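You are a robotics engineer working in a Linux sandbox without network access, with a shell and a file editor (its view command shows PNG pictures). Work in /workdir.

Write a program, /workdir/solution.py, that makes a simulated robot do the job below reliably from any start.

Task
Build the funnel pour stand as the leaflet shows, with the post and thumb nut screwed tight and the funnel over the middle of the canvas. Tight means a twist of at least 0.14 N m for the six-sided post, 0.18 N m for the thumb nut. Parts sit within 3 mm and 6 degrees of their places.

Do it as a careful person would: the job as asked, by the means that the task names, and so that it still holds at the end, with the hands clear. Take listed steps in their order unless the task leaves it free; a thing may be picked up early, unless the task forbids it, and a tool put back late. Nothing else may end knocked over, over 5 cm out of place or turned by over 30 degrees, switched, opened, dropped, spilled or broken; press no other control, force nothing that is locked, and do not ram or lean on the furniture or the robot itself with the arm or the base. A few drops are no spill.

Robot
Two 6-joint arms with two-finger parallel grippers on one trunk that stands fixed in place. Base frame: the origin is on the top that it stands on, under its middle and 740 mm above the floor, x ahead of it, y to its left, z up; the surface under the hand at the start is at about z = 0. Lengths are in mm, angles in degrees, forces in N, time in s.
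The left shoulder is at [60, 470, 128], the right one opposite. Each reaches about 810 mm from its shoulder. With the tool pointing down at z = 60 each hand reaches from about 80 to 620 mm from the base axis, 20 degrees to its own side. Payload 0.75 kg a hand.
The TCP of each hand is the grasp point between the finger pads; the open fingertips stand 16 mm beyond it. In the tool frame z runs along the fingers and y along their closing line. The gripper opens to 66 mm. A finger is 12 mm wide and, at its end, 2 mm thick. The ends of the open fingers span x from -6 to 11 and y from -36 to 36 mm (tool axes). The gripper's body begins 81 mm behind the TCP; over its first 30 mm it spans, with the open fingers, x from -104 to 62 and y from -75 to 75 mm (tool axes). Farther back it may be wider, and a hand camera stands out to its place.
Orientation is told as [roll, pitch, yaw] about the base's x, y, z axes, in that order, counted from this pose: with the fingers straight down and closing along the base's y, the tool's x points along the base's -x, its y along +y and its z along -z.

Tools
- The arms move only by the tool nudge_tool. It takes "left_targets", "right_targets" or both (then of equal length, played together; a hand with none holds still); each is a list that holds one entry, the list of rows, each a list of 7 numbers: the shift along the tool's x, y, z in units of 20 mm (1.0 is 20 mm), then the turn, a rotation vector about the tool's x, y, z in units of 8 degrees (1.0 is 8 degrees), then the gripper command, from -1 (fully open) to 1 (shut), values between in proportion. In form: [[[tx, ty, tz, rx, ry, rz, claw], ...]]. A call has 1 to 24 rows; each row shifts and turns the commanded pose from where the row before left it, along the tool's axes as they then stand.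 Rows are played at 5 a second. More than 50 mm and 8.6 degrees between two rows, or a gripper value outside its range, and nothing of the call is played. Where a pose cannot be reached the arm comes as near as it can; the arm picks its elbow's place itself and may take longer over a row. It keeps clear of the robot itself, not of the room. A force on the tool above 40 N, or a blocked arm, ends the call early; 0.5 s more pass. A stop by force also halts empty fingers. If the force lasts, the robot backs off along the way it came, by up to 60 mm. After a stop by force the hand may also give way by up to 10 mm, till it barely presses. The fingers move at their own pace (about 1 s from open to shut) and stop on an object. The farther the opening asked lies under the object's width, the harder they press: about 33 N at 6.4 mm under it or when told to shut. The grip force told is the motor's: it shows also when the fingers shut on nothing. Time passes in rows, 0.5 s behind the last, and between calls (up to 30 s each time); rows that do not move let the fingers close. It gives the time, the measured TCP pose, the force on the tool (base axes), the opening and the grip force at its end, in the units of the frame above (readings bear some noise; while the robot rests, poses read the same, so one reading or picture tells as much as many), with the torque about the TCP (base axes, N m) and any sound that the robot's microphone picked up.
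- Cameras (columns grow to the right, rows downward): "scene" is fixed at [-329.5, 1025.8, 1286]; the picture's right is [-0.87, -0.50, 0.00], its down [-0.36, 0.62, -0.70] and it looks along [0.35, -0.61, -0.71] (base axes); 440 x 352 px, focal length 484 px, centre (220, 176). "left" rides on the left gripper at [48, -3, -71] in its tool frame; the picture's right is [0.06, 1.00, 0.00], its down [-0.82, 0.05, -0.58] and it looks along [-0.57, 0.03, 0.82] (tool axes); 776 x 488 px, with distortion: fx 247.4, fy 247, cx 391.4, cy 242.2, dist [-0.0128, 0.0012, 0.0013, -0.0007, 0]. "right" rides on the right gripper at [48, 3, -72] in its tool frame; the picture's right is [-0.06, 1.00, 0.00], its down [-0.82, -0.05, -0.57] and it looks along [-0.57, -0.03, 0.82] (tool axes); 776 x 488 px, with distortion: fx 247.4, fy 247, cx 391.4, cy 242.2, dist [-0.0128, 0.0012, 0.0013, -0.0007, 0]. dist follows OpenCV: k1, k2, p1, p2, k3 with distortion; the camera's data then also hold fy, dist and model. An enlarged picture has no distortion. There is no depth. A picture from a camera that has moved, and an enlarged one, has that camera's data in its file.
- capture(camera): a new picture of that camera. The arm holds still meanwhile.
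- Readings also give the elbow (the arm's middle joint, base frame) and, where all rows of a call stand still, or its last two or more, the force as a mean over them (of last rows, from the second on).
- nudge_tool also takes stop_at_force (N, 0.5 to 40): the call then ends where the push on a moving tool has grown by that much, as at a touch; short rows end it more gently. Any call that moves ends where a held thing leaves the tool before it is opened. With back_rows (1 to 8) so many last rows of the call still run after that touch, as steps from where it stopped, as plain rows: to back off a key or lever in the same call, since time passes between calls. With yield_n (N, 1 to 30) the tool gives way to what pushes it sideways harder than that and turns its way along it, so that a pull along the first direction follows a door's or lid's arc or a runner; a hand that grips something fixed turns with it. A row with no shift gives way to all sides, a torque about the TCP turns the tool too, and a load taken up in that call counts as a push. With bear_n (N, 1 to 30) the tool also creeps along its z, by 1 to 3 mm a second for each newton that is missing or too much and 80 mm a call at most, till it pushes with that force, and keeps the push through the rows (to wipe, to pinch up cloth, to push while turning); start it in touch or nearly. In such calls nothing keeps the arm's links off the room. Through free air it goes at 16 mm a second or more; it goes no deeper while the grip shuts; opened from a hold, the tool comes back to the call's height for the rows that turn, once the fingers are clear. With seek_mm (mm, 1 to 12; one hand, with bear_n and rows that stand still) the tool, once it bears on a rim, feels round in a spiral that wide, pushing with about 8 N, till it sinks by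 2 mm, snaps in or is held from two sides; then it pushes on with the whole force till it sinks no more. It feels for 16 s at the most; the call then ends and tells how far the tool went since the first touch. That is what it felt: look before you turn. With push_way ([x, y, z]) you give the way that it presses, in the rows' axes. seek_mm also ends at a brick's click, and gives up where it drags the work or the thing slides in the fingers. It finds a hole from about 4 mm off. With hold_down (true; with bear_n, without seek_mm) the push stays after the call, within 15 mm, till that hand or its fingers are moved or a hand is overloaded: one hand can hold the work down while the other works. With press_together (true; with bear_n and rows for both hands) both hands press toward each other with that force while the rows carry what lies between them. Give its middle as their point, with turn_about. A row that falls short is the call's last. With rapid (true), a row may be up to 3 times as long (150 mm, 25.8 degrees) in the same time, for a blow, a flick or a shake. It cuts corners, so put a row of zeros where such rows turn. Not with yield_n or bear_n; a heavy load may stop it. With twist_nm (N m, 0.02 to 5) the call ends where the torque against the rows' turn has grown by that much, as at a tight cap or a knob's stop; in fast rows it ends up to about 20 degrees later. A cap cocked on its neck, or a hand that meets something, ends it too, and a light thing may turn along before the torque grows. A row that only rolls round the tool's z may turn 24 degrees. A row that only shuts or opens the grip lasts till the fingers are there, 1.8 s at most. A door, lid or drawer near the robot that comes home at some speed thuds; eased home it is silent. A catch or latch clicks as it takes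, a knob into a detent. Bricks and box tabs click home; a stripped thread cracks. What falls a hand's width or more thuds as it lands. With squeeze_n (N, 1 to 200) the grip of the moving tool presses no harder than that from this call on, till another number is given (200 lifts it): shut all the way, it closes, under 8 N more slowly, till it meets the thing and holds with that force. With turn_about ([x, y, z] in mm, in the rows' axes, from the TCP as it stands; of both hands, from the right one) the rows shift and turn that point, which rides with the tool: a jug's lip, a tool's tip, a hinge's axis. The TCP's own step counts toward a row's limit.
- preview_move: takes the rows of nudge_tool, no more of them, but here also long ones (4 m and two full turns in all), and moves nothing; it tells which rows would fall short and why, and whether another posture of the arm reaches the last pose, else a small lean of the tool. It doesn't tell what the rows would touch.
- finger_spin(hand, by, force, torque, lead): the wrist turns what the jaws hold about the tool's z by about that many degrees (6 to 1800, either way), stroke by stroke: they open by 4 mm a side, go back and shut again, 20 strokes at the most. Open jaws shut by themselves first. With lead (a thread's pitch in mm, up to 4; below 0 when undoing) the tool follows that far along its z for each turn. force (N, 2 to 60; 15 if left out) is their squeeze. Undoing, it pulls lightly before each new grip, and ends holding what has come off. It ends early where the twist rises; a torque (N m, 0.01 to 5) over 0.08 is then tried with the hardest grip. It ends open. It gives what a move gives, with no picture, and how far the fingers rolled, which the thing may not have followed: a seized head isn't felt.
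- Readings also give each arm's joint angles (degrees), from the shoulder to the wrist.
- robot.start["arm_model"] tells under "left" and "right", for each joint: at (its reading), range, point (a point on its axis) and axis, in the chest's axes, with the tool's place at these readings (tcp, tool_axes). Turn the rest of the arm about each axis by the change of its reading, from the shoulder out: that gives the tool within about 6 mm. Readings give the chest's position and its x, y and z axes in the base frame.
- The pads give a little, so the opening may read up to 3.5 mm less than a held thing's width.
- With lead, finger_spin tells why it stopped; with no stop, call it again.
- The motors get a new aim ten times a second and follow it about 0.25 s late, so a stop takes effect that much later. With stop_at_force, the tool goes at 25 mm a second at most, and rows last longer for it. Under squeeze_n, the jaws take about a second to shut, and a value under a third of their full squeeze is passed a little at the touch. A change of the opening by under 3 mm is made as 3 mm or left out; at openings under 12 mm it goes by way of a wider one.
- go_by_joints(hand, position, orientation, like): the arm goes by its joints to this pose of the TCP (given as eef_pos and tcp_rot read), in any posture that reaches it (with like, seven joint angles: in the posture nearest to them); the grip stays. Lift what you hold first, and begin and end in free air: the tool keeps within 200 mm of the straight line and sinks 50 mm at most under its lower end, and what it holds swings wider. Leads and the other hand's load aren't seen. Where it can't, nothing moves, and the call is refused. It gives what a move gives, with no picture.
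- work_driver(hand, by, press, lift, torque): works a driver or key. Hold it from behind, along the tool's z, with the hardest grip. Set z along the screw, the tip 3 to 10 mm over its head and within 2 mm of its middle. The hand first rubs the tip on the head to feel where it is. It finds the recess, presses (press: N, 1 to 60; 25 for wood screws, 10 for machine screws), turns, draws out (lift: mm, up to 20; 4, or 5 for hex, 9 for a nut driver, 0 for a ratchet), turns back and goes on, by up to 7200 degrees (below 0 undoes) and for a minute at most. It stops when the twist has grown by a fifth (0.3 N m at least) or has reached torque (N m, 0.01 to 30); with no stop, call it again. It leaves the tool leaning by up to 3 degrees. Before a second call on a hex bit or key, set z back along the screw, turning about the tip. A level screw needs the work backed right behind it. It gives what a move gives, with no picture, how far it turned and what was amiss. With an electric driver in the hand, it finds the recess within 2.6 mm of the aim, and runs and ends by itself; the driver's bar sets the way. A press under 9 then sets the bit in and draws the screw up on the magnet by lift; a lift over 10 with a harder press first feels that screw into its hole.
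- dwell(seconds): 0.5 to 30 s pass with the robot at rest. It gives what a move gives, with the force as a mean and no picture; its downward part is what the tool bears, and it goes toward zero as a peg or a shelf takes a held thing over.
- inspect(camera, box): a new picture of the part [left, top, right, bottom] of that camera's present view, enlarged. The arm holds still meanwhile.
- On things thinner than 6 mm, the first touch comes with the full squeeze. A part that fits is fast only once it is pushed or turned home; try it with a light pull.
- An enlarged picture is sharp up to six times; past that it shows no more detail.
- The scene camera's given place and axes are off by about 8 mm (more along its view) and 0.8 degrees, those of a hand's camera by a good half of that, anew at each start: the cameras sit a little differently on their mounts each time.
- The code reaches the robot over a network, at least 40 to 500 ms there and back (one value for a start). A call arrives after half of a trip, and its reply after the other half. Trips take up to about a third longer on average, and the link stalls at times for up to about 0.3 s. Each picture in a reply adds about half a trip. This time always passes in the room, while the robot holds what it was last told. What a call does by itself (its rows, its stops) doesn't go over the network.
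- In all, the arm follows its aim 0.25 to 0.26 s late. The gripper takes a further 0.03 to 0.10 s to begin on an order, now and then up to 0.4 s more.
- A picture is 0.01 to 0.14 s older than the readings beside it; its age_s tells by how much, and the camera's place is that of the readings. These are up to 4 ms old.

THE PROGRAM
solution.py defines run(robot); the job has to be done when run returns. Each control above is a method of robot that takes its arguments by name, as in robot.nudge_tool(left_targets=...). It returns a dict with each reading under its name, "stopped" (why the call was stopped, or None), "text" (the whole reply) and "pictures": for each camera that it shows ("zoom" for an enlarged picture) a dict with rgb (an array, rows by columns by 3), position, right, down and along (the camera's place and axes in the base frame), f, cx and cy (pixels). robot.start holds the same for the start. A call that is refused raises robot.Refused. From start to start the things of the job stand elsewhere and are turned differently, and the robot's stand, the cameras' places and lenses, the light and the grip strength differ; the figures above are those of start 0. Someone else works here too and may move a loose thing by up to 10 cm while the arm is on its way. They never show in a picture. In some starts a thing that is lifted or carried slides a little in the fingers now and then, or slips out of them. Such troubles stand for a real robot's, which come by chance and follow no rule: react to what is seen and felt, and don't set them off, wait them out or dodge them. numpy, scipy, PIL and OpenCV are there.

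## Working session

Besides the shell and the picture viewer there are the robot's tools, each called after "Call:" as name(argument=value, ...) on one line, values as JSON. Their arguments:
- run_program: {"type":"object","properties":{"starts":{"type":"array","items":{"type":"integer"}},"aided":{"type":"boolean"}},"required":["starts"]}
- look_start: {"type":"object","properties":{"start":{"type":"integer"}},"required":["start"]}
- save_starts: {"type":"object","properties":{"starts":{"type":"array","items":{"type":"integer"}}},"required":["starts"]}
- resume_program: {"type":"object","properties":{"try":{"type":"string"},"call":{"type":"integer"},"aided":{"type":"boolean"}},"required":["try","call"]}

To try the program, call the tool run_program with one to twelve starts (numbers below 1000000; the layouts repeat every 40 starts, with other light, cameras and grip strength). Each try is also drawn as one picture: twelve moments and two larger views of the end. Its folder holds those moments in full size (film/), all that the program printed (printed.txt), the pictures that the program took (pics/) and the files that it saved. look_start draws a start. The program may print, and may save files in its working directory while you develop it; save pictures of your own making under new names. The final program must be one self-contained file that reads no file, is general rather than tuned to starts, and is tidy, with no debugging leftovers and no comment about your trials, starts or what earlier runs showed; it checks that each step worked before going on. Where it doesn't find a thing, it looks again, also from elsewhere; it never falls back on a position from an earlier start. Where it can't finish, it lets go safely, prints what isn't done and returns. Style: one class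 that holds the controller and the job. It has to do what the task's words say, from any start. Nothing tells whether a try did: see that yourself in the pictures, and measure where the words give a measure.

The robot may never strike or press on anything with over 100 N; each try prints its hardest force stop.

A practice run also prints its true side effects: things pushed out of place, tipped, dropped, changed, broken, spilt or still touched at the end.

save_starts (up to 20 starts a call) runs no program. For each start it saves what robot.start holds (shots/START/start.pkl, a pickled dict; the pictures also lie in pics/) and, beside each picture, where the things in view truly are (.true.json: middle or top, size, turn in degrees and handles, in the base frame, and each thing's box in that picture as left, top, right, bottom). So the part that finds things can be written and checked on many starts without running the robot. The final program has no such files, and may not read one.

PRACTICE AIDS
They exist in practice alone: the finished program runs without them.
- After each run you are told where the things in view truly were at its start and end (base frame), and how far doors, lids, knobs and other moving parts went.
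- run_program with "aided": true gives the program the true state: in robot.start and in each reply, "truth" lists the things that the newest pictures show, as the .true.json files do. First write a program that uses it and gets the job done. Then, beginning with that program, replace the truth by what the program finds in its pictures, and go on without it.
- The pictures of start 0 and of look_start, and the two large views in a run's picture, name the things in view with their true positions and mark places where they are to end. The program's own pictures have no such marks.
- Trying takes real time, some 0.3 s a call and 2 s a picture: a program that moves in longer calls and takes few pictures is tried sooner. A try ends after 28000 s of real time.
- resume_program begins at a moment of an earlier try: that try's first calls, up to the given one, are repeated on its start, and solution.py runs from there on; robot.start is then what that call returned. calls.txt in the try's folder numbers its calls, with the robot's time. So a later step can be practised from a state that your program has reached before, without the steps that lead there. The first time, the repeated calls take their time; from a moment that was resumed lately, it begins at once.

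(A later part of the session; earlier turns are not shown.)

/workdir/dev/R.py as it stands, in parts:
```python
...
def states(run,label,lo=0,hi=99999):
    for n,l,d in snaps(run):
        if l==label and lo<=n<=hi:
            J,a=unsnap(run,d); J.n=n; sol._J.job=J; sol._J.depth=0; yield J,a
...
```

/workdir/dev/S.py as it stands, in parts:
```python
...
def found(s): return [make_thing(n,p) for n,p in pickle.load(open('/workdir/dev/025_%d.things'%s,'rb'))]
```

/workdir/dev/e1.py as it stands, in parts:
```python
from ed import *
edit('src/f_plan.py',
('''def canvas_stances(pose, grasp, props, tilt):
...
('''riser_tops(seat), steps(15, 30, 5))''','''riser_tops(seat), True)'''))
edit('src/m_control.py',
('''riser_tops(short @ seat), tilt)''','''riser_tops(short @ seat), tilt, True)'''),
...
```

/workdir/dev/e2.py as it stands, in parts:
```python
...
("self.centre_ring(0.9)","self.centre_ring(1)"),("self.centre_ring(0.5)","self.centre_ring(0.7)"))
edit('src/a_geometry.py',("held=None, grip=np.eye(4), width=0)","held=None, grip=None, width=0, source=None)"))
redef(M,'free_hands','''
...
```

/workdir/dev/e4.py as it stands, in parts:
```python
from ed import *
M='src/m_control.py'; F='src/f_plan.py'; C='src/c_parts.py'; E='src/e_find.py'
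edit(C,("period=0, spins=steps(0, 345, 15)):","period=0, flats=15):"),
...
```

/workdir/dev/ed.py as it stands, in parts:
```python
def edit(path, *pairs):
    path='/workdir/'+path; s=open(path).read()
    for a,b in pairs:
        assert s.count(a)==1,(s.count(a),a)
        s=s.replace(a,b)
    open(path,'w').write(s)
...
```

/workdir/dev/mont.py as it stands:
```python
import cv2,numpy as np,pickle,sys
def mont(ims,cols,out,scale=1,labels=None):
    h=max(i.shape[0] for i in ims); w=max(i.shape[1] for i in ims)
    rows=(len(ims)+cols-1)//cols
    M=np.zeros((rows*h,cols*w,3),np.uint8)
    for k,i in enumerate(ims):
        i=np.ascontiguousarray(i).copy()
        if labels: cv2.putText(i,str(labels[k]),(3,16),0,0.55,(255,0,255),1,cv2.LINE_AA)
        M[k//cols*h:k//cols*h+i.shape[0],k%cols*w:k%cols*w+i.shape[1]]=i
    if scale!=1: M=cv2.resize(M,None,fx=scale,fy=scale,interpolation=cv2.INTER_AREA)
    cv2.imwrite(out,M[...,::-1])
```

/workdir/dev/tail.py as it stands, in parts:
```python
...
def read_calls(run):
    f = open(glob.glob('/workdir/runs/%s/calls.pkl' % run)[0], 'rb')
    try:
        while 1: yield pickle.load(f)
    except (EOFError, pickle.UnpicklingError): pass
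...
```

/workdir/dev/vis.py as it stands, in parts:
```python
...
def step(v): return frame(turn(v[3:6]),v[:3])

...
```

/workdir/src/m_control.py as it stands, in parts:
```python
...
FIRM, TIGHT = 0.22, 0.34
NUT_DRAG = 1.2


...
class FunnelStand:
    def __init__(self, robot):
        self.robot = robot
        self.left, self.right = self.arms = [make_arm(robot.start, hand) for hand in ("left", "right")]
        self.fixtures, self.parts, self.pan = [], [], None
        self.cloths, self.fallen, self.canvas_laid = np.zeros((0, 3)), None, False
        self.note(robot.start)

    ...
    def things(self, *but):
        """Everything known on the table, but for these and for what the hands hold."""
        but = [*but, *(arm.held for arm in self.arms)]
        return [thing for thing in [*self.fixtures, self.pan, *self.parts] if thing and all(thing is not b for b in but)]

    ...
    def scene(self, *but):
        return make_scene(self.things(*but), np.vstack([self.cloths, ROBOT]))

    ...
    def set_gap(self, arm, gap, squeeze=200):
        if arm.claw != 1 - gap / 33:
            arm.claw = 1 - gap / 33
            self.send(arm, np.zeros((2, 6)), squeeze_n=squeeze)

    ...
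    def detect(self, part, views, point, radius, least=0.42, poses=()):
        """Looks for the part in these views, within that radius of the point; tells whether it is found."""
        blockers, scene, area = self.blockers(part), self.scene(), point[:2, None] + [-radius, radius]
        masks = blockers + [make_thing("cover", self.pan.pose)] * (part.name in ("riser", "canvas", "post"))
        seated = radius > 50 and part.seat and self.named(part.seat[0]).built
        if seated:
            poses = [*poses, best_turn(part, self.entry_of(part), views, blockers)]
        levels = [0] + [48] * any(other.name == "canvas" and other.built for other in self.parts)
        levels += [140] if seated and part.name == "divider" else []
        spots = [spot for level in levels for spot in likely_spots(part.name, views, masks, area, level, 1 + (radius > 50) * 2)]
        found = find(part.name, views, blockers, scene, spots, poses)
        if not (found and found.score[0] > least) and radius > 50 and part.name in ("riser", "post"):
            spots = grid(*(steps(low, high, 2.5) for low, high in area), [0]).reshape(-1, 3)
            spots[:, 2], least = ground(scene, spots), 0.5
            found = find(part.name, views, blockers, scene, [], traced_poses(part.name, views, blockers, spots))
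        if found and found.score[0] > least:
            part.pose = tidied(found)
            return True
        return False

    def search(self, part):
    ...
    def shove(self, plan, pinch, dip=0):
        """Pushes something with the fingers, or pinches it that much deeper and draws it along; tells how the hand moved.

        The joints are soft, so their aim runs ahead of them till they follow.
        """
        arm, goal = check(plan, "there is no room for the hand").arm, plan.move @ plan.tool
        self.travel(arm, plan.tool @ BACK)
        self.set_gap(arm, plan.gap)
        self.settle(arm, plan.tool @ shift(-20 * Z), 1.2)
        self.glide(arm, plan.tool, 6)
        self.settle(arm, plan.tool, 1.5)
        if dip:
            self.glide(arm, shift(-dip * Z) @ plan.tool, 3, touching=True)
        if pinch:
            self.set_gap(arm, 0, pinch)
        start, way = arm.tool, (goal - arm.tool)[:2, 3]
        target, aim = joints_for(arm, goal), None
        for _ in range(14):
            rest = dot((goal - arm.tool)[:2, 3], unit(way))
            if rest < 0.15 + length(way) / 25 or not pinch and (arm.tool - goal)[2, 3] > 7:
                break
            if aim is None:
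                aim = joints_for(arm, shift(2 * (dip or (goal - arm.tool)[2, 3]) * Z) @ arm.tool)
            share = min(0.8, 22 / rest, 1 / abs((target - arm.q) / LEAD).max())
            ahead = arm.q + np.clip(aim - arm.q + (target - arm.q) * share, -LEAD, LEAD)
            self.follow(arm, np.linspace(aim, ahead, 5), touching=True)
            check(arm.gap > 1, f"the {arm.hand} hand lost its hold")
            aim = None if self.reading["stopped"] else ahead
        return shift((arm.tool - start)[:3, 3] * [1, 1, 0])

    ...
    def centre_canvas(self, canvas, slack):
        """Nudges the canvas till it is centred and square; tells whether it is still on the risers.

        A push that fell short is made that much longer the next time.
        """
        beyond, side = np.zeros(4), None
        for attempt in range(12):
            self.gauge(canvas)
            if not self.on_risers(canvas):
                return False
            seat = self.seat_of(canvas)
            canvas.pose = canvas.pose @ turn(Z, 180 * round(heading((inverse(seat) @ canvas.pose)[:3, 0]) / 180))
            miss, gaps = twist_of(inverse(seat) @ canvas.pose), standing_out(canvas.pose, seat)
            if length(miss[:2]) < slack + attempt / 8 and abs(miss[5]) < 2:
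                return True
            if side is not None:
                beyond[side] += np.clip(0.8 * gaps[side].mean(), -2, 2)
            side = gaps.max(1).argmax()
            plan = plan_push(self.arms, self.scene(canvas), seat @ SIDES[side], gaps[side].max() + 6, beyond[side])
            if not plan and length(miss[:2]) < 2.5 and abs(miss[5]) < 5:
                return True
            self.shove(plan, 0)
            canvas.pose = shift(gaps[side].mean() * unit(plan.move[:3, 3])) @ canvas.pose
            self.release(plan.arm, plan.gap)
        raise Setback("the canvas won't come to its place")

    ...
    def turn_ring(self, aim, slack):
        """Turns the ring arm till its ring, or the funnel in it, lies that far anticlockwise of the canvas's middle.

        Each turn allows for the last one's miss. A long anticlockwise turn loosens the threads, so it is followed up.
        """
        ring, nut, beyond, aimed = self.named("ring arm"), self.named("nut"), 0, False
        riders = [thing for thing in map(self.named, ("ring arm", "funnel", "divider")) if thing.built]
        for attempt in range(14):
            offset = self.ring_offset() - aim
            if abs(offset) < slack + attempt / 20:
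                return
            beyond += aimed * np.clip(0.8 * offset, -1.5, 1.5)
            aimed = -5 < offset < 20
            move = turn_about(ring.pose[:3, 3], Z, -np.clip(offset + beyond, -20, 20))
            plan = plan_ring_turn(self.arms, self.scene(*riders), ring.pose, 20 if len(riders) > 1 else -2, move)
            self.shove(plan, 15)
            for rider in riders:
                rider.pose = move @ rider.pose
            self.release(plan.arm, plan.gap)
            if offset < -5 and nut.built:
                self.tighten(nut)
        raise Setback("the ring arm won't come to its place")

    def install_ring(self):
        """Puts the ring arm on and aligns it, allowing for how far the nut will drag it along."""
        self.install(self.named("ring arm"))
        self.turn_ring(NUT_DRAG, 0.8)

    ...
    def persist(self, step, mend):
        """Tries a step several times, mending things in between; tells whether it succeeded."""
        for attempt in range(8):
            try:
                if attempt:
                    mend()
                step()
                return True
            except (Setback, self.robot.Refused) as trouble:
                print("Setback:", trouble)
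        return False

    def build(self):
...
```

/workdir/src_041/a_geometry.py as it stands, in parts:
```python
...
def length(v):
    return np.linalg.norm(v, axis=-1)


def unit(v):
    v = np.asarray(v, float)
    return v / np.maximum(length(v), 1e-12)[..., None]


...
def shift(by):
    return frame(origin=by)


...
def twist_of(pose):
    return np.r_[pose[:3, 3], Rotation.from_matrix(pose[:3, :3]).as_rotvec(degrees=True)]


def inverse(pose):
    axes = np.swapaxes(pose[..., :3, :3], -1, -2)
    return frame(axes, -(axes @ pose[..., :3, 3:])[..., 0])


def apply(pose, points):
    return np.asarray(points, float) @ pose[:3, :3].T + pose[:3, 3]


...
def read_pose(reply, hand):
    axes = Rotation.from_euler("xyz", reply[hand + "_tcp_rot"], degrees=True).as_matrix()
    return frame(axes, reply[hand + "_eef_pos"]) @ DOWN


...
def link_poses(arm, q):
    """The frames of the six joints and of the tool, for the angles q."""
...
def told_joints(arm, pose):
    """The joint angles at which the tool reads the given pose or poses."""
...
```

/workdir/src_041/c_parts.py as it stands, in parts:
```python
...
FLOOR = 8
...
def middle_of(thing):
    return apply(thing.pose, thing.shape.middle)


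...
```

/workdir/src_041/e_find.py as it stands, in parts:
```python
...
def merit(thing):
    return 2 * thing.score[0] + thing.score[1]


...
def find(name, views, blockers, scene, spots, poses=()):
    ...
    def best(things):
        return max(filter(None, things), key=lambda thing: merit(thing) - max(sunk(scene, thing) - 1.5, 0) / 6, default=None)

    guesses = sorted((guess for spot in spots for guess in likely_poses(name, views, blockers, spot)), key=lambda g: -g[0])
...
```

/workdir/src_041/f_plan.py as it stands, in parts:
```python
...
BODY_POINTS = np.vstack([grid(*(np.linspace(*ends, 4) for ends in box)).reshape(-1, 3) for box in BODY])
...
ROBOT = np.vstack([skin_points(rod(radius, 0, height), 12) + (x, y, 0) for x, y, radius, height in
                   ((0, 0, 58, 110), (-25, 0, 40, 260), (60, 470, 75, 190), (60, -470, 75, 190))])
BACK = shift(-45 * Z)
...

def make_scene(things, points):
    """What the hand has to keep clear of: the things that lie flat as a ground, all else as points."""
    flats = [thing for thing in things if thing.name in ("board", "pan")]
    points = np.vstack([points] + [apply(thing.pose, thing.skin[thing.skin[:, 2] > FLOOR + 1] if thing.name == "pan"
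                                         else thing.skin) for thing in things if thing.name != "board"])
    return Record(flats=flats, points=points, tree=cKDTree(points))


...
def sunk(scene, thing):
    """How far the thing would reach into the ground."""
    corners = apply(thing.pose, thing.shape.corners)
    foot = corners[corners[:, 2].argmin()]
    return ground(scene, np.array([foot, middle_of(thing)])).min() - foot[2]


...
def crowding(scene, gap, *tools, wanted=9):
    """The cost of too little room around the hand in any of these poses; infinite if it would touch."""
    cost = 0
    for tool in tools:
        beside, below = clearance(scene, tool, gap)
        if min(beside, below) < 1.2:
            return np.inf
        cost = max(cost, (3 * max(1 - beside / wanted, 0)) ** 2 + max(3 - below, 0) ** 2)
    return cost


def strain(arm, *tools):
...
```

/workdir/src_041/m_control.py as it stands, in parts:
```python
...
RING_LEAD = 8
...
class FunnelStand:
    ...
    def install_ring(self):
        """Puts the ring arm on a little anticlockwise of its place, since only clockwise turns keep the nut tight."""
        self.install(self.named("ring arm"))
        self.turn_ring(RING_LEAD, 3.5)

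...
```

```bash
cd /workdir/dev; cat > t22.py <<'E'
from R import *
import glob,os,re,sys,collections
rows=[]
for run in sorted(map(os.path.basename,glob.glob('/workdir/runs/03[3589]_*')+glob.glob('/workdir/runs/04[1-9]_*'))):
    try: J,_=next(states(run,'step',50))
    except StopIteration: continue
    for n,nm,kw,r in read_calls(run):
        if nm=='nudge_tool':
            h='left' if 'left_targets' in kw else 'right'; arm=getattr(J,h); q=told_joints(arm,read_pose(r,h))
            if q[2]<125: continue
            L=link_poses(arm,q); P=apply(L[-1],BODY_POINTS); sh=arm.shoulder; el=L[2][:3,3]
            d=length((P-sh)[:,:2]); u=unit(el-sh); t=np.clip((P-sh)@u,0,length(el-sh)); du=length(P-sh-t[:,None]*u)
            rows.append((d.min(),du.min(),"meet" in r['text'],run,n,h,q.round().astype(int),P[d.argmin()].round(), length(L[3][:3,3]-sh)))
rows.sort(key=lambda r:r[0])
last=None
for r in rows[:150]:
    if last!=(r[3],r[4]//8,r[2]): print('%.0f %.0f'%r[:2],*r[2:8],'%.0f'%r[8])
    last=(r[3],r[4]//8,r[2])
print([('%.0f %.0f'%r[:2],r[3],r[4]) for r in rows if r[2]])
E
python3 t22.py | cut -c1-170 | head -70
```

```text
31 126 False 033_start49 302 left [-56 -54 148  18  51 -38] [ 83. 449. 333.] 222
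34 132 False 033_start51 275 left [-48 -54 148  15  48 -30] [ 91. 457. 333.] 223
36 130 False 038_start65 496 left [-42 -55 148  10  47 -19] [ 86. 445. 336.] 222
41 138 False 041_start74 337 left [-52 -52 147  20  47 -32] [ 94. 448. 334.] 226
44 141 False 042_start81 299 left [-52 -52 147  20  47 -30] [ 97. 446. 336.] 228
53 122 False 042_start81 559 right [ 35 -49 155  -7  33   6] [ 108. -447.  291.] 188
54 137 False 033_start44 1034 left [-81 -48 149  19  43 -33] [ 81. 421. 321.] 220
54 138 False 033_start44 1140 left [-81 -48 148  18  43 -32] [ 83. 421. 323.] 221
54 118 False 038_start65 777 right [ 32 -48 155  -6  34   1] [ 100. -433.  287.] 186
55 106 False 035_start57 651 right [ 38 -39 160  33  28 -50] [  96. -428.  251.] 162
56 139 False 033_start44 821 left [-81 -48 148  20  43 -33] [ 82. 419. 322.] 221
56 133 False 033_start44 978 left [-45 -47 149  35  54 -62] [ 89. 423. 321.] 221
57 142 False 039_start69 353 right [ 83 -48 148 -19  42  31] [  82. -418.  321.] 222
58 125 False 041_start74 554 right [ 37 -46 156 -11  29  11] [ 111. -441.  280.] 183
63 140 False 039_start72 605 right [ 45 -45 147 -34  53  59] [  97. -419.  325.] 228
63 139 False 039_start72 704 right [ 45 -45 147 -34  53  58] [  97. -419.  326.] 228
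63 140 False 039_start72 804 right [ 45 -45 147 -34  53  59] [  97. -419.  325.] 228
64 139 False 039_start72 904 right [ 45 -45 147 -33  53  58] [  98. -419.  326.] 228
67 126 False 041_start78 303 left [ 11 -50 146 -41  71  82] [119. 502. 352.] 234
68 124 False 033_start44 966 left [ -93  -37  133   20   98 -125] [ 69. 403. 298.] 297
68 124 False 033_start44 1072 left [ -93  -37  132   20   98 -125] [ 68. 402. 299.] 298
69 129 False 039_start72 482 left [ 33 -37 131 -20  99 124] [124. 495. 309.] 305
69 145 False 041_start88 541 right [-18 -45 147  34  53 -69] [ 118. -507.  323.] 230
69 164 False 033_start47 383 right [ 12 -46 142  -8  46  21] [ 128. -477.  351.] 252
70 127 False 041_start72 816 right [ 70 -38 155 -40  39  67] [  79. -403.  271.] 189
71 125 False 039_start68 981 right [ 24 -37 155  40  35 -66] [ 126. -443.  268.] 189
72 127 False 039_start72 895 right [ 90 -36 132 -19  97 119] [  78. -401.  277.] 300
72 127 False 039_start72 596 right [ 90 -36 132 -19  97 118] [  79. -401.  276.] 300
73 128 False 039_start72 695 right [ 90 -36 131 -19  97 119] [  77. -399.  278.] 302
73 128 False 039_start72 795 right [ 90 -36 131 -19  97 119] [  78. -399.  278.] 302
73 127 False 033_start44 1235 right [ 93 -35 132 -18  98 123] [  69. -397.  301.] 302
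74 148 False 041_start88 518 right [  -3  -39  127    6   95 -128] [ 133. -484.  317.] 323
75 145 False 041_start88 531 right [ 10 -42 128   7  90 -85] [ 134. -460.  311.] 316
75 129 False 033_start44 1091 right [ 92 -35 131 -18  97 122] [  71. -396.  302.] 303
76 108 False 035_start60 686 right [ 49 -30 158  58  31 -83] [ 112. -415.  237.] 172
76 128 False 033_start44 878 right [ 94 -35 131 -18  97 123] [  68. -394.  300.] 303
76 129 False 033_start44 985 right [ 93 -35 131 -18  98 123] [  69. -394.  302.] 305
76 155 False 035_start61 316 left [-84 -44 143  36  59 -69] [ 48. 395. 340.] 247
77 151 False 035_start57 280 left [-76 -43 144  31  56 -66] [ 62. 393. 335.] 242
77 143 False 035_start59 579 right [ 50 -39 151 -24  34  39] [ 119. -420.  292.] 208
77 143 False 038_start63 702 right [ 53 -39 151 -27  33  42] [ 115. -416.  289.] 208
78 181 False 038_start66 456 left [ -6 -43 140 -62  62 -37] [138. 472. 354.] 260
79 129 False 035_start62 293 left [   4  -36  140  -65   75 -166] [125. 425. 279.] 260
79 150 False 041_start88 521 right [ 35 -37 126  -5  96  62] [ 132. -437.  321.] 326
80 144 False 039_start70 575 right [ 56 -38 151 -32  33  42] [ 116. -413.  289.] 208
80 132 False 039_start72 776 left [ -97  -33  130   20  100 -124] [ 63. 390. 281.] 309
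80 131 False 039_start72 876 left [ -97  -33  130   21  100 -125] [ 62. 390. 281.] 309
80 132 False 039_start72 577 left [ -97  -33  130   21  100 -124] [ 63. 390. 281.] 309
80 80 False 035_start62 294 left [   4   -7  159  -84   64 -125] [122. 419. 133.] 167
80 132 False 039_start72 676 left [ -97  -33  130   21   99 -125] [ 63. 390. 281.] 309
80 159 False 035_start62 286 left [-79 -42 143  38  57 -69] [ 56. 390. 335.] 246
81 187 False 038_start66 455 left [ -6 -44 136 -60  64 112] [140. 461. 397.] 279
81 164 False 041_start88 62 right [ 37 -45 136  -5  62   2] [ 130. -429.  392.] 279
82 101 False 041_start88 514 right [ -77  -18  135    5   99 -173] [  78. -550.  284.] 285
83 83 False 042_start104 286 left [-99  -7 150  34  74  27] [ 71. 388. 123.] 211
83 83 False 042_start104 219 left [-100   -7  150   34   74   28] [ 71. 387. 123.] 211
83 83 True 042_start104 284 left [-99  -7 150  34  74  28] [ 70. 387. 124.] 211
83 83 True 042_start104 218 left [-100   -7  150   34   74   28] [ 70. 387. 124.] 211
83 83 False 042_start104 285 left [-99  -7 150  34  74  27] [ 70. 387. 123.] 211
83 84 False 042_start104 220 left [-100   -7  150   34   73   28] [ 71. 387. 123.] 211
84 84 False 042_start104 263 left [-99  -7 150  33  74  28] [ 71. 387. 124.] 212
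84 84 False 042_start104 242 left [-99  -7 150  34  74  28] [ 71. 387. 123.] 212
84 84 True 042_start104 262 left [-99  -7 150  33  74  28] [ 70. 387. 124.] 213
84 84 False 042_start104 264 left [-99  -7 150  34  74  28] [ 71. 387. 123.] 212
84 152 False 041_start88 522 right [ 49 -37 126  -9  96 133] [ 104. -398.  318.] 328
84 84 True 042_start104 240 left [-99  -7 150  34  74  27] [ 71. 386. 123.] 212
84 125 False 038_start67 681 right [ 62 -39 152 -44  56  82] [  74. -387.  288.] 205
84 85 False 042_start104 241 left [-99  -7 150  34  74  27] [ 71. 386. 122.] 212
84 126 False 038_start63 378 left [-81 -42 143  39  74 -92] [113. 404. 237.] 247
85 87 False 042_start104 217 left [-101  -16  147   31   84   33] [ 64. 386. 165.] 230
```

```bash
cd /workdir/dev; sed -n 1,14p ../runs/042_start105/out.txt | cut -c1-330; grep -n "riser" ../runs/042_start105/out.txt | sed -n 20,70p | cut -c1-170
```

```text
#0    STEP 1
#0    survey
#57     find canvas [332.1 300.4  41.6] t0 h84 0.87/0.68 
#57     find funnel [ 447.8 -196.1   12.9] t1 h-1 0.62/0.84 (4s)
#57     find ring arm [ 402.3 -301.5    5.5] t1 h180 0.67/0.82 
#57     find divider [ 363.2 -154.9    6.9] t1 h-99 0.68/0.64 
#57     find nut [ 199.6 -183.6    1.3] t2 h140 0.63/0.75 
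#57     find sleeve [ 462.9 -281.2    6.3] t0 h6 0.76/0.72 
#57     find riser [465.8 355.2   6.1] t1 h30 0.67/0.74 
#57     find riser [450.1 309.3   6.4] t1 h158 0.69/0.68 
#57     find riser [429. 253.   7.] t1 h134 0.67/0.61 
#57     find riser [554.3 217.6  17.3] t95 h-91 0.32/0.56 
#57   = pan [363.5   6.3   0. ] t0 h-91 | board [ 372.1 -256.3    0. ] t0 h0 | board [371.9 296.4   0. ] t0 h-6 | leaflet [633.3  33.1   0. ] t0 h-3 errors [array([ 0.2,  0.5, -0.4,  0.9,  0.5,  2.7]), array([-1.4, -0.1, -0.7,  5.4, -0.7,  0.1])] 
#57   STEP 2
71:#256  install riser
72:#266    find riser [556.2 248.9  14. ] t94 h86 0.45/0.49 
75:#266    SETBACK the riser can't be grasped
81:#273  install riser
82:#283    find riser [556.8 249.   12.9] t94 h68 0.46/0.50 
85:#283    SETBACK the riser can't be grasped
91:#290  install riser
92:#300    find riser [557.4 249.   13.1] t94 h77 0.48/0.50 
95:#300    SETBACK the riser can't be grasped
101:#307  install riser
102:#317    find riser [562.8 234.2  32.7] t171 h-178 0.34/0.63 
103:#317    find riser [564.2 237.4   6.2] t16 h-148 0.33/0.47 
104:#317    find riser [559.1 218.1  10.8] t90 h-1 0.39/0.57 
105:#317    search riser
106:#326      find riser [552.9 234.9   7.8] t21 h7 0.29/0.51 
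107:#326      find riser [353.5 177.1  13.1] t92 h6 0.64/0.56 
108:#334    find riser [353.7 177.2  13.4] t94 h107 0.75/0.62 
112:#346    take_hold riser in tool [-11.2  -0.6  26.4] h-0 F[ -7.8 -13.    3. ] gap 22.2 
113:#347    insert right riser
119:#377    find riser [133.1 -76.3   9.6] t1 h-143 0.75/0.00 
```

```bash
cd /workdir/dev; for f in ../runs/03[3589]_*/out.txt ../runs/04[12]_*/out.txt; do awk -v f=$(basename $(dirname $f)) '/STEP 2/{exit} /find /{n=$NF; if (n ~ /\(/) n=$(NF-1); split(n,a,"/"); if (a[1]<0.56) print f, $0}' $f; done | cut -c1-130
```

```text
035_start57 #57     find nut [ 236.3 -258.    12.7] t27 h135 0.47/0.59 
035_start62 #57     find riser [350.9 109.9   5.9] t18 h3 0.53/0.70 
039_start68 #57     find nut [ 263.3 -333.7    9.1] t30 h-123 0.43/0.85 
039_start69 #57     find nut [ 222.8 -228.5    7.8] t18 h43 0.51/0.72 
039_start72 #57     find funnel [ 393.  -247.1   12.4] t1 h-4 0.55/0.83 (3s)
039_start72 #57     find sleeve [ 211.5 -204.1    6.8] t7 h5 0.39/0.44 
039_start73 #57     find nut [ 247.6 -260.8    6.7] t12 h67 0.51/0.57 
041_start72 #57     find sleeve [ 212.  -204.     6.8] t7 h7 0.40/0.45 
041_start88 #57     find nut [ 158.2 -263.2   13.3] t88 h-139 0.29/0.22 
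041_start88 #67     find sleeve [ 105.9 -491.8    7.9] t3 h-0 0.30/0.22 
042_start104 #57     find nut [ 279.8 -131.1   11.2] t25 h121 0.47/0.63 
042_start105 #57     find riser [554.3 217.6  17.3] t95 h-91 0.32/0.56 
042_start82 #57     find nut [ 209.4 -242.9    7.5] t17 h50 0.55/0.74 
042_start82 #57     find riser [332.7 156.7  14.2] t92 h45 0.54/0.51 
```

```bash
cd /workdir/dev; for f in ../runs/035_*/out.txt ../runs/039_*/out.txt ../runs/04[12]_*/out.txt; do awk -v f=$(basename $(dirname $f)) '/STEP 2/{on=1} on && /find /{n=$NF; if (n ~ /\(/) n=$(NF-1); split(n,a,"/"); if (a[1]<0.58) print f, $0}' $f; done | cut -c1-130
```

```text
035_start54 #201    find riser [199.6 -74.1  12.2] t3 h-91 0.53/0.17 
035_start54 #660    find nut [277.7 -26.9 153.5] t2 h13 0.54/0.79 
035_start54 #842    find funnel [175.4 -13.   85.4] t1 h-31 0.48/0.84 (3s)
035_start55 #893    find funnel [ 389.8 -195.8   12.6] t0 h2 0.57/0.83 
035_start55 #933    find funnel [199.4  10.4  85.5] t1 h-35 0.53/0.84 (3s)
035_start59 #818    find funnel [ 441.2 -145.6   12.9] t1 h-128 0.55/0.90 
035_start59 #857    find funnel [222.2  51.2  86.2] t1 h-143 0.57/0.86 (3s)
035_start60 #512  find post [263.3 -32.1  11.2] t1 h-51 0.56/0.14 (3s)
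035_start60 #816  find nut [269.8 -38.5 146.3] t5 h21 0.54/0.61 
035_start60 #903    find funnel [166.2 -21.2  85. ] t1 h110 0.51/0.83 
035_start61 #673    find nut [283.6 -39.1 153.1] t3 h-171 0.57/0.85 
035_start61 #851    find funnel [180.2 -22.3  84.9] t1 h-116 0.47/0.77 (3s)
035_start62 #814    find funnel [186.9 -15.2  86.2] t1 h-12 0.55/0.86 (3s)
035_start62 #854    find funnel [187.1 -17.1  86.4] t1 h179 0.55/0.86 (4s)
039_start68 #506  find post [183.9 -53.   11.8] t0 h-53 0.54/-0.08 (4s)
039_start68 #606    find ring arm [184.4 -51.3 123.2] t2 h14 0.53/0.69 
039_start68 #646    find ring arm [274.9 -60.6  33.5] t137 h-176 0.39/0.41 
039_start68 #976    find funnel [287.5 -37.   85.1] t1 h83 0.49/0.67 (4s)
039_start69 #337    find canvas [168.9 -90.4  34.7] t9 h4 0.40/0.36 
039_start69 #337    find canvas [168.9 -90.4  34.7] t9 h4 0.40/0.36 
039_start69 #346      find canvas [147.7 -66.3  39.4] t8 h106 0.15/0.08 
039_start69 #355      find canvas [172.9 -65.3  45.3] t8 h176 0.28/0.12 
039_start69 #685    find ring arm [ 339.  -306.3    4.9] t1 h179 0.57/0.83 
039_start69 #920    find funnel [ 385.6 -201.4   13. ] t1 h1 0.56/0.90 (3s)
039_start70 #816    find funnel [ 437.  -146.6   12.8] t1 h3 0.56/0.88 (3s)
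039_start71 #477    find post [270.2 -19.4  14.7] t1 h-77 0.55/0.20 (4s)
039_start71 #593    find ring arm [ 348.8 -299.5    6.6] t1 h180 0.54/0.81 
039_start71 #662    find nut [ 138.4 -270.3   62.5] t82 h-42 0.34/0.20 
039_start72 #356    find canvas [310.5   0.4  56.9] t1 h-4 0.35/0.08 
039_start72 #356    find canvas [259.4  12.7  37. ] t2 h86 0.27/0.25 
039_start72 #365      find canvas [298.7  43.   37. ] t10 h170 0.25/0.12 
039_start72 #374      find canvas [296.5  49.   43.9] t3 h-5 0.27/0.23 
039_start72 #385      find canvas [235.2 -43.2  42.9] t2 h172 0.18/0.05 
039_start72 #395      find canvas [324.6  22.   36.1] t0 h85 0.42/0.36 
039_start72 #405      find canvas [326.5  10.9  28.6] t11 h87 0.46/0.37 
039_start72 #414    find canvas [326.9  10.6  28.6] t12 h87 0.39/0.37 
039_start72 #414    find canvas [250.9  40.1  28.4] t7 h174 0.36/0.23 
039_start72 #423      find canvas [484.4  13.4  41.8] t8 h80 0.32/0.39 
039_start72 #432      find canvas [301.5  29.2  40.2] t6 h3 0.41/0.54 
039_start72 #442      find canvas [351.2   3.1  40.2] t5 h109 0.20/0.14 
039_start72 #452      find canvas [300.9  36.2  31.6] t6 h177 0.35/0.33 
039_start72 #463      find canvas [267.4  11.   34.9] t3 h16 0.28/0.16 
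039_start72 #474      find canvas [632.2 585.4  40.7] t14 h51 0.16/0.10 
039_start72 #484      find canvas [268.1  14.   38.6] t1 h-97 0.31/0.19 
039_start72 #494      find canvas [ 475.3 -615.3   40.8] t4 h101 0.24/-0.02 
039_start72 #503      find canvas [ 102.  -622.1   43. ] t3 h145 0.36/0.09 
039_start72 #518    find canvas [327.   10.7  28.4] t12 h87 0.39/0.37 
039_start72 #518    find canvas [251.6  40.1  27.5] t6 h176 0.42/0.25 
039_start72 #526    find canvas [250.6  42.   26.6] t2 h175 0.37/0.18 
039_start72 #526    find canvas [258.6  15.2  39.6] t5 h84 0.32/0.23 
039_start72 #535      find canvas [290.2  25.2  47.4] t7 h8 0.20/0.21 
039_start72 #544      find canvas [227.8  28.4  45.7] t2 h86 0.27/0.23 
039_start72 #553      find canvas [323.9  14.5  36.6] t1 h86 0.28/0.18 
039_start72 #563      find canvas [233.8 -46.9  43.9] t3 h175 0.24/0.20 
039_start72 #572      find canvas [258.6 -71.4  40.4] t2 h-4 0.39/0.34 
039_start72 #582      find canvas [336.9 617.   39.4] t6 h169 0.16/0.04 
039_start72 #591      find canvas [464.2 617.   41.9] t7 h96 0.09/0.07 
039_start72 #601      find canvas [ 121.2 -615.5   44.2] t11 h70 0.22/0.18 
039_start72 #610      find canvas [ 479.4 -143.2   41.6] t6 h101 0.32/0.26 
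039_start72 #625    find canvas [258.6  15.3  39.4] t5 h84 0.32/0.23 
039_start72 #625    find canvas [258.5  15.3  39.5] t5 h84 0.31/0.23 
039_start72 #634      find canvas [290.2  25.5  46. ] t6 h8 0.22/0.21 
039_start72 #643      find canvas [227.2  28.3  45.1] t2 h86 0.27/0.22 
039_start72 #652      find canvas [299.7  44.8  41.1] t3 h170 0.25/0.18 
039_start72 #662      find canvas [235.7 -43.9  45.4] t4 h174 0.22/0.15 
039_start72 #671      find canvas [257.9 -71.7  40.4] t3 h-4 0.39/0.33 
039_start72 #681      find canvas [214.  613.1  42.5] t6 h-4 0.18/0.01 
039_start72 #690      find canvas [461.3 614.9  41.3] t1 h105 0.06/0.01 
039_start72 #700      find canvas [ 121.6 -603.4   44.5] t9 h72 0.26/0.14 
039_start72 #709      find canvas [ 481.2 -178.8   42.2] t7 h80 0.24/0.21 
039_start72 #725    find canvas [249.9  43.6  31.4] t13 h175 0.35/0.20 
039_start72 #725    find canvas [258.5  15.3  39.9] t5 h84 0.31/0.23 
039_start72 #734      find canvas [289.7  25.5  46.2] t7 h8 0.21/0.21 
039_start72 #743      find canvas [216.3  28.5  37. ] t2 h81 0.26/0.10 
039_start72 #752      find canvas [264.3  52.9  44.4] t6 h-3 0.27/0.27 
039_start72 #762      find canvas [266.1  11.5  38.1] t9 h4 0.27/0.24 
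039_start72 #771      find canvas [326.5  10.1  29.7] t10 h87 0.40/0.21 
039_start72 #781      find canvas [261.6  12.4  39.8] t1 h125 0.17/0.02 
039_start72 #790      find canvas [465.3 617.4  42.6] t6 h93 0.08/0.07 
039_start72 #800      find canvas [ 118.5 -615.    40.9] t5 h71 0.21/0.09 
039_start72 #809      find canvas [ 477.  -144.5   40.9] t5 h97 0.40/0.27 
039_start72 #825    find canvas [250.1  43.7  31.7] t14 h175 0.39/0.22 
039_start72 #825    find canvas [258.7  15.1  39.6] t5 h84 0.31/0.24 
039_start72 #834      find canvas [301.7  35.4  30.7] t6 h-2 0.41/0.42 
039_start72 #843      find canvas [214.9  23.   36.7] t4 h79 0.19/0.11 
039_start72 #852      find canvas [298.5  36.1  42.3] t4 h164 0.25/0.13 
039_start72 #862      find canvas [265.6  10.9  38.7] t10 h3 0.28/0.26 
039_start72 #871      find canvas [326.6   9.7  30. ] t11 h87 0.40/0.21 
039_start72 #881      find canvas [336.8 618.6  39.3] t7 h170 0.18/0.04 
039_start72 #890      find canvas [464.1 617.5  42.1] t6 h94 0.08/0.06 
039_start72 #900      find canvas [ 120.  -608.7   43.2] t9 h71 0.25/0.15 
039_start72 #909      find canvas [ 478.9 -143.2   41.5] t4 h98 0.36/0.27 
039_start73 #787  find nut [297.7 -50.6 147.3] t3 h60 0.56/0.61 
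039_start73 #913    find funnel [200.3 -11.9  85.7] t0 h174 0.51/0.65 (4s)
041_start72 #501    find ring arm [ 344.7 -352.7    4.5] t1 h179 0.57/0.79 
041_start72 #768    find funnel [ 391.5 -247.7   12.6] t1 h-165 0.55/0.85 (3s)
041_start74 #814    find funnel [181.2 -15.8  85.3] t1 h-158 0.54/0.80 (4s)
041_start88 #517    find sleeve [ 104.4 -502.1   65.6] t90 h178 0.32/0.19 
041_start88 #517    find sleeve [   1.8 -539.7   64.6] t69 h-150 0.30/0.30 
041_start88 #527      find sleeve [ -12.5 -425.4   57.5] t63 h33 0.20/0.17 
041_start88 #537      find sleeve [  87.6 -477.7   62.1] t83 h-90 0.31/0.07 
041_start88 #546      find sleeve [ 501.1 -260.5    9.7] t90 h105 0.57/0.54 
041_start88 #554    find sleeve [ 478.2 -252.4   62.7] t68 h128 0.25/0.06 
041_start88 #554    find sleeve [ 550.1 -346.3    9.2] t90 h91 0.56/0.59 
042_start105 #266    find riser [556.2 248.9  14. ] t94 h86 0.45/0.49 
042_start105 #283    find riser [556.8 249.   12.9] t94 h68 0.46/0.50 
042_start105 #300    find riser [557.4 249.   13.1] t94 h77 0.48/0.50 
042_start105 #317    find riser [562.8 234.2  32.7] t171 h-178 0.34/0.63 
042_start105 #317    find riser [564.2 237.4   6.2] t16 h-148 0.33/0.47 
042_start105 #317    find riser [559.1 218.1  10.8] t90 h-1 0.39/0.57 
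042_start105 #326      find riser [552.9 234.9   7.8] t21 h7 0.29/0.51 
042_start105 #608    find ring arm [ 399.3 -301.5    8.2] t0 h179 0.56/0.74 
042_start105 #922    find funnel [171.3 -10.3  85.3] t2 h-155 0.46/0.69 (4s)
042_start118 #835    find funnel [ 431.2 -158.9    5.9] t0 h0 0.56/0.92 (4s)
042_start81 #844    find funnel [167.2  -9.3  85. ] t1 h111 0.54/0.83 (4s)
042_start82 #496  find post [273.4 -26.6   9.2] t0 h-51 0.56/0.13 (4s)
042_start82 #900    find funnel [168.  -16.   85.1] t1 h111 0.52/0.80 (4s)
042_start82 #926    find divider [ 329.8 -167.4    8.1] t1 h-63 0.10/0.00 
```

```bash
cd /workdir/dev; cat c.py; cat lg; ./lg 042_start105 800 850 | cut -c1-200; python3 c.py 042_start105 816 833 left
```

```text
import sys,numpy as np
from R import *
run,lo,hi,h=sys.argv[1],int(sys.argv[2]),int(sys.argv[3]),sys.argv[4]
for n,name,kw,r in read_calls(run):
    if lo<=n<=hi and h+'_eef_pos' in r:
        rows=np.array(kw.get(h+'_targets',[[[0]*7]])[0])
        print(n,name[:5],len(rows),'d',(read_pose(r,h)[:3,:3]@rows[:,:3].sum(0)*20),'pos',np.array(r[h+'_eef_pos']),'yaw',r[h+'_tcp_rot'][2],'F',np.array(r[h+'_contact_force']),'T',100*np.array(r[h+'_wrist_torque']),'gap',r[h+'_finger_gap'],r['stopped'] or '')
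#!/bin/bash
# lg RUN lo hi : filtered log
awk -v lo=${2:-0} -v hi=${3:-99999} '{n=substr($1,2)+0; if(n>=lo&&n<=hi)print}' /workdir/runs/$1/out.txt | cut -c1-${W:-150} | grep -v "${F:-on_seat False\|confirm\|track_pan True\|find riser\|take_hold}"
#808  find nut [277.3 -24.7 145.7] t1 h46 0.58/0.51 
#808  STEP 12
#812  gauge ring arm [ 0.1 -0.7  1.  -1.8] 0.81 
#812  ring_offset -1.15 
#812  shove 15.0
#826  = left from [173.6 -16.7 135.9] lean 0>-142 by [-0.1 -2.1  0. ] got [-0.2 -1.4  0. ] 
#835  gauge ring arm [ 0.4 -0.1  1.2  0.6] 0.76 
#835  ring_offset 0.98 
#835  shove 15.0
#844  = left from [168.3 -10.7 137.2] lean 0>74 by [0.2 3.2 0. ] got [0.3 3.3 0. ] 
816 nudge 6 d [-54.6 -43.6 -38.2] pos [170.  -23.3 179. ] yaw 178.1 F [-3.  13.8 -4.7] T [-27.   1.   0.] gap 58.8 
817 nudge 2 d [0. 0. 0.] pos [170.1 -23.4 179. ] yaw 178.1 F [-1.5  6.9 -1.4] T [-5. 10. -1.] gap 65.9 
818 nudge 3 d [ -0.4   3.6 -16.4] pos [169.9 -21.8 152.9] yaw 178.2 F [  4.9 -20.4   3.2] T [29. 16.  0.] gap 65.9 
819 nudge 2 d [-0.2  1.3  3.3] pos [169.  -19.2 155.9] yaw 178.2 F [  4.  -20.2   2.4] T [32. -4.  1.] gap 65.9 
820 nudge 2 d [  1.6  -2.3 -10.7] pos [169.4 -19.8 156.5] yaw 178.2 F [-3.7 15.2 -3.2] T [-17.  11.   2.] gap 65.9 
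821 nudge 5 d [ -0.1   0.  -23. ] pos [169.7 -21.3 134. ] yaw 178.3 F [-3.  13.4 -2.4] T [-30.   2.   4.] gap 65.9 
822 nudge 2 d [0. 0. 0.] pos [169.8 -21.3 133.5] yaw 178.4 F [-0.9  3.1  1.3] T [ 9. 11.  1.] gap 53.6 
823 nudge 5 d [-0.7 -1.4 24.2] pos [169.4 -20.9 135.6] yaw 178.2 F [  2.8 -10.6 -11. ] T [ 17.   6. -14.] gap 53.6 
824 nudge 5 d [-0.2 -2.7  0.5] pos [169.5 -21.8 135.9] yaw 178.8 F [  1.3  -2.7 -14.2] T [ 16.  23. -24.] gap 53.6 
825 nudge 5 d [-0.5 -0.2 -0.5] pos [169.6 -22.3 136. ] yaw 179.2 F [ -0.4   2.5 -14.5] T [ 15.   2. -26.] gap 53.6 
826 nudge 5 d [ 0.2 -0.3  0.9] pos [169.6 -22.7 136.6] yaw 179.4 F [ -2.3  12.6 -20. ] T [-38.  -2. -22.] gap 53.6 
827 nudge 2 d [ 0.3  2.4 -5.5] pos [169.6 -22.8 136.5] yaw 179.5 F [  0.6  -4.9 -10.5] T [-1. 13. -1.] gap 53.6 
828 nudge 2 d [0. 0. 0.] pos [170.5 -23.5 136.4] yaw 179.2 F [ -0.1  -1.3 -12.3] T [-56.  10.  -4.] gap 65.5 
829 nudge 7 d [ 0.7 -0.4 31.2] pos [171.9 -21.9 177. ] yaw 179.4 F [-2.8 10.4 -5.7] T [-31. -12.   0.] gap 65.9 
830 nudge 24 d [-271.5   97.2  101.2] pos [220.9 288.9 276.5] yaw -29.8 F [ 5.  -7.1  5.1] T [-19.  -1.  -4.] gap 65.9 
831 nudge 6 d [-40.1  44.2 -13. ] pos [196.9 345.7 261.6] yaw 2.2 F [ 5.4 -4.1  4.7] T [-16.  -1.  -8.] gap 65.9 
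832 nudge 1 d [0. 0. 0.] pos [196.7 346.  261.3] yaw 2.2 F [ 3.5 -3.3  4.1] T [-21.   1.  -1.] gap 65.9 
833 dwell 1 d [0. 0. 0.] pos [196.6 346.1 261.2] yaw 2.2 F [ 4.4 -2.3  2.8] T [-13.  -3.  -2.] gap 65.9 
```

```bash
cd /workdir/dev; cat t20.py; python3 t20.py '04[12]_*' | cut -c1-220
```

```text
from R import *
import glob,os,re,sys
for run in sorted(map(os.path.basename,glob.glob('/workdir/runs/'+sys.argv[1]))):
    L=open('/workdir/runs/%s/out.txt'%run).read().splitlines(); T=truths(run)
    def ang(n): 
        t=T[n]; py=t['drip pan'][0][1]; return np.array([wrap(t[k][0][1]-py) for k in ('six-sided post','ring arm','thumb nut')])
    ev=[(int(l[1:5]),l[5:].split()) for l in L if l.startswith('#') and re.search('ring_offset|tighten nut|STEP 1[3-6]',l)]
    out=[]
    for (n,a),(m,b) in zip(ev,ev[1:]):
        if a[0]=='ring_offset' and m>n: out.append('%s turn%s'%(a[1],wrap(ang(m)-ang(n)).astype(int)))
        elif a[0]=='tighten' and out: out.append('snug%s'%wrap(ang(m)-ang(n)).astype(int))
    print(run[4:],' '.join(out).replace('  ',' '))
start72 1.12 turn[0 6 0] 7.75 turn[0 1 5] snug[  0  0 -131] 6.86 turn[ 0 -8 -2] -0.74 turn[0 0 0]
start74 6.98 turn[ 0  0 -99] snug[ -1  -2 -117] 5.76 turn[ 0 -7 -2] -0.66 turn[0 0 0]
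start75 8.22 turn[  0  -1 -144] snug[ 1 -1 -25] 6.55 turn[ 0 -5 -3] 1.17 turn[ 0 -2 -1] -0.89 turn[1 1 0] 0.17 turn[0 0 0]
start77 7.80 turn[  0  -1 -149] snug[  0  -1 -133] 6.92 turn[ 0 -6 -3] 1.03 turn[0 0 0] 0.40 turn[0 0 0]
start78 10.42 turn[ 0  0 143] snug[  0  -1 -132] 9.57 turn[ 0 -10 -7] 0.16 turn[0 0 0]
start88 6.46 turn[  0  0 -113] snug[  0  0 -117] 7.61 turn[ 0 -7 -1] 0.02 turn[0 0 0]
start104 
start105 0.70 turn[0 0 8] snug[  0  -3 -145] -1.15 turn[2 3 1] 0.98 turn[-1 -2 -1] -0.96 turn[0 1 1] -0.31 turn[0 0 0]
start118 0.51 turn[ -1  0 -41] snug[  1  -1 -119] -0.89 turn[0 0 0]
start119 -1.64 turn[0 4 0] 3.55 turn[ 0 -3 0] 0.37 turn[ 0 1 -4] snug[ 1 -2 -26] -2.67 turn[1 3 2] 0.91 turn[ 0 -1 0] 0.30 turn[0 0 0]
start81 -0.19 turn[0 2 0] 1.48 turn[ 0  0 176] snug[  0  -1 -121] 1.47 turn[ 0 -1 0] 0.31 turn[0 0 0]
start82 -0.57 turn[0 1 0] 0.18 turn[0 2 0] 3.01 turn[ 0 -1 0] 1.29 turn[ 0 -1 73] snug[  0  -3 -127] -1.66 turn[1 3 2] 1.47 turn[-1 -2 -1] 0.05 turn[0 0 0]
```

```bash
cd /workdir/dev; cat > t23.py <<'E'
from R import *
run,lo,hi=sys.argv[1],int(sys.argv[2]),int(sys.argv[3])
for n,nm,kw,r in read_calls(run):
    if lo<=n<=hi and 'truth' in r:
        print(n,' | '.join('%s %s y%s t%s'%(t['name'][:5],np.array(t['centre']),t.get('yaw'),t.get('tilt')) for t in r['truth'] if t['name'] in sys.argv[4:]))
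E
python3 t23.py 042_start105 819 831 'drip pan' 'ring arm' 'canvas'
```

```text
819 drip  [195. -24.  11.] y-93.0 t0 | ring  [215. -23. 136.] y-95.0 t0
820 drip  [195. -24.  11.] y-93.0 t0 | ring  [215. -23. 136.] y-95.0 t0
821 drip  [195. -24.  11.] y-93.0 t0 | ring  [215. -23. 136.] y-95.0 t0
822 drip  [195. -24.  11.] y-93.0 t0 | ring  [215. -24. 136.] y-94.0 t0
823 drip  [195. -24.  11.] y-93.0 t0 | ring  [215. -24. 138.] y-94.0 t1
824 drip  [195. -24.  11.] y-93.0 t0 | ring  [215. -24. 138.] y-94.0 t2
825 drip  [195. -24.  11.] y-93.0 t0 | ring  [215. -25. 138.] y-93.0 t2
826 drip  [195. -24.  11.] y-93.0 t0 | ring  [215. -25. 138.] y-93.0 t2
827 drip  [195. -24.  11.] y-93.0 t0 | ring  [215. -25. 138.] y-93.0 t2
828 drip  [195. -24.  11.] y-93.0 t0 | ring  [216. -22. 138.] y-96.0 t1
829 drip  [191. -15.  11.] y-94.0 t0 | ring  [211. -17. 136.] y-93.0 t0
830 drip  [191. -15.  11.] y-94.0 t0 | ring  [211. -17. 136.] y-93.0 t0
831 drip  [191. -15.  11.] y-94.0 t0 | ring  [211. -17. 136.] y-93.0 t0
```

```bash
cd /workdir && cp -r src src_042 && cat > dev/e43.py <<'E'
from ed import *
edit('src/a_geometry.py')
edit('src/f_plan.py',
("(60, 470, 75, 190), (60, -470, 75, 190))])","(60, 470, 105, 190), (60, -470, 105, 190))])"),
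('''def make_scene(things, points):
    """What the hand has to keep clear of: the things that lie flat as a ground, all else as points."""
    flats = [thing for thing in things if thing.name in ("board", "pan")]
    points = np.vstack([points] + [apply(thing.pose, thing.skin[thing.skin[:, 2] > FLOOR + 1] if thing.name == "pan"
                                         else thing.skin) for thing in things if thing.name != "board"])
    return Record(flats=flats, points=points, tree=cKDTree(points))
''','''def make_scene(things, cloths, balks):
    """What the hand has to keep clear of: the things that lie flat as a ground, all else as points.

    The walls are where no part can lie; the balks are tool poses at which something went wrong.
    """
    def skins(things):
        return [apply(thing.pose, thing.skin[thing.skin[:, 2] > FLOOR + 1] if thing.name == "pan" else thing.skin)
                for thing in things]

    flats = [thing for thing in things if thing.name in ("board", "pan")]
    walls = np.vstack([ROBOT, *skins(thing for thing in things if thing.name == "leaflet")])
    points = np.vstack([cloths, walls, *skins(thing for thing in things if thing.name not in ("board", "leaflet"))])
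    return Record(flats=flats, walls=walls[:, :2], points=points, tree=cKDTree(points), balks=balks)
'''),
('''    """The cost of too little room around the hand in any of these poses; infinite if it would touch."""
''','''    """The cost of too little room around the hand in any of these poses, and of a balk; infinite if it would touch."""
'''),
('''        cost = max(cost, (3 * max(1 - beside / wanted, 0)) ** 2 + max(3 - below, 0) ** 2)
    return cost
''','''        cost = max(cost, (3 * max(1 - beside / wanted, 0)) ** 2 + max(3 - below, 0) ** 2)
    misses = [twist_of(inverse(balk) @ tools[0]) for balk in scene.balks]
    return cost + sum(4 * max(1 - length(miss[3:]) / 40, 0) for miss in misses if length(miss[:3]) < 70)
'''))
edit('src/e_find.py',
('''        return max(filter(None, things), key=lambda thing: merit(thing) - max(sunk(scene, thing) - 1.5, 0) / 6, default=None)
''','''        things = [thing for thing in things if thing and length(scene.walls - middle_of(thing)[:2]).min() > 10]
        return max(things, key=lambda thing: merit(thing) - max(sunk(scene, thing) - 1.5, 0) / 6, default=None)
'''))
edit('src/m_control.py',
("make_scene(self.things(*but), np.vstack([self.cloths, ROBOT]))","make_scene(self.things(*but), self.cloths, self.balks)"),
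("        self.cloths, self.fallen, self.canvas_laid = np.zeros((0, 3)), None, False\n",
 "        self.cloths, self.balks, self.fallen, self.canvas_laid = np.zeros((0, 3)), [], None, False\n"),
('''                step()
                return True
''','''                step()
                self.balks = []
                return True
'''),
('''                print("Setback:", trouble)
''','''                print("Setback:", trouble)
                self.balks += [arm.tool for arm in self.arms if not arm.parked]
'''),
("        if found and found.score[0] > least:\n","        if found and (found.score[0] > least or merit(found) > 1.5):\n"),
("if not plan and length(miss[:2]) < 2.5 and","if not plan and length(miss[:2]) < 3 and"),
('''        if pinch:
            self.set_gap(arm, 0, pinch)
''','''        elif pinch:
            goal = shift((arm.tool - goal)[2, 3] * Z) @ goal
        if pinch:
            self.set_gap(arm, 0, pinch)
'''),
("20 if len(riders) > 1 else -2, move)","20 if len(riders) > 1 else 2, move)"),
("NUT_DRAG = 1.2\n","RING_LEAD = 4\n"),
('''        """Puts the ring arm on and aligns it, allowing for how far the nut will drag it along."""
''','''        """Puts the ring arm on, a little anticlockwise of its place: the nut drags it back, and so turned it loosens nothing."""
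'''),
("self.turn_ring(NUT_DRAG, 0.8)","self.turn_ring(RING_LEAD, 3.5)"),
)
E
cd dev; cat ed.py; grep -n "turn(Z, -90)\|turn(Z, -8" ../src_041/m_control.py; grep -n "ring_offset" ../runs/042_*/out.txt | awk -F: '!s[$1]++' | cut -c1-100
```

```text
def edit(path, *pairs):
    path='/workdir/'+path; s=open(path).read()
    for a,b in pairs:
        assert s.count(a)==1,(s.count(a),a)
        s=s.replace(a,b)
    open(path,'w').write(s)
def redef(path, name, text):
    """replaces a function or method"""
    import re
    path='/workdir/'+path; s=open(path).read(); ind=re.match(r' *',text.lstrip('\n'))[0]
    m=re.search(r'^%sdef %s\(.*?(?=\n+(?:%s|)[^ \n]|\Z)'%(ind,name,ind),s,re.S|re.M); assert m,name
    open(path,'w').write(s[:m.start()]+text.strip('\n')+s[m.end():]+('\n' if m.end()==len(s) else ''))
../runs/042_start105/out.txt:191:#658  ring_offset 0.70 
../runs/042_start118/out.txt:184:#672  ring_offset 0.51 
../runs/042_start119/out.txt:175:#631  ring_offset -1.64 
../runs/042_start81/out.txt:165:#609  ring_offset -0.19 
../runs/042_start82/out.txt:163:#607  ring_offset -0.57 
```

```bash
cd /workdir; diff src_041/m_control.py src_042/m_control.py | head -60
```

```text
5d4
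< RING_LEAD = 8
9c8
<          "sleeve": ("post", 151 * Z, shift(-83 * Z)), "ring arm": ("post", 151 * Z, shift(-33 * Z) @ turn(Z, RING_LEAD - 90)),
---
>          "sleeve": ("post", 151 * Z, shift(-83 * Z)), "ring arm": ("post", 151 * Z, shift(-33 * Z) @ turn(Z, -90)),
16a16
> NUT_DRAG = 1.2
495c495
<                 aim = joints_for(arm, shift(2 * (goal - arm.tool)[2, 3] * Z) @ arm.tool)
---
>                 aim = joints_for(arm, shift(2 * (dip or (goal - arm.tool)[2, 3]) * Z) @ arm.tool)
537c537
<         for _ in range(6):
---
>         for _ in range(9):
747c747
<         """Puts the ring arm on a little anticlockwise of its place, since only clockwise turns keep the nut tight."""
---
>         """Puts the ring arm on and aligns it, allowing for how far the nut will drag it along."""
749c749
<         self.turn_ring(RING_LEAD, 3.5)
---
>         self.turn_ring(NUT_DRAG, 0.8)
```

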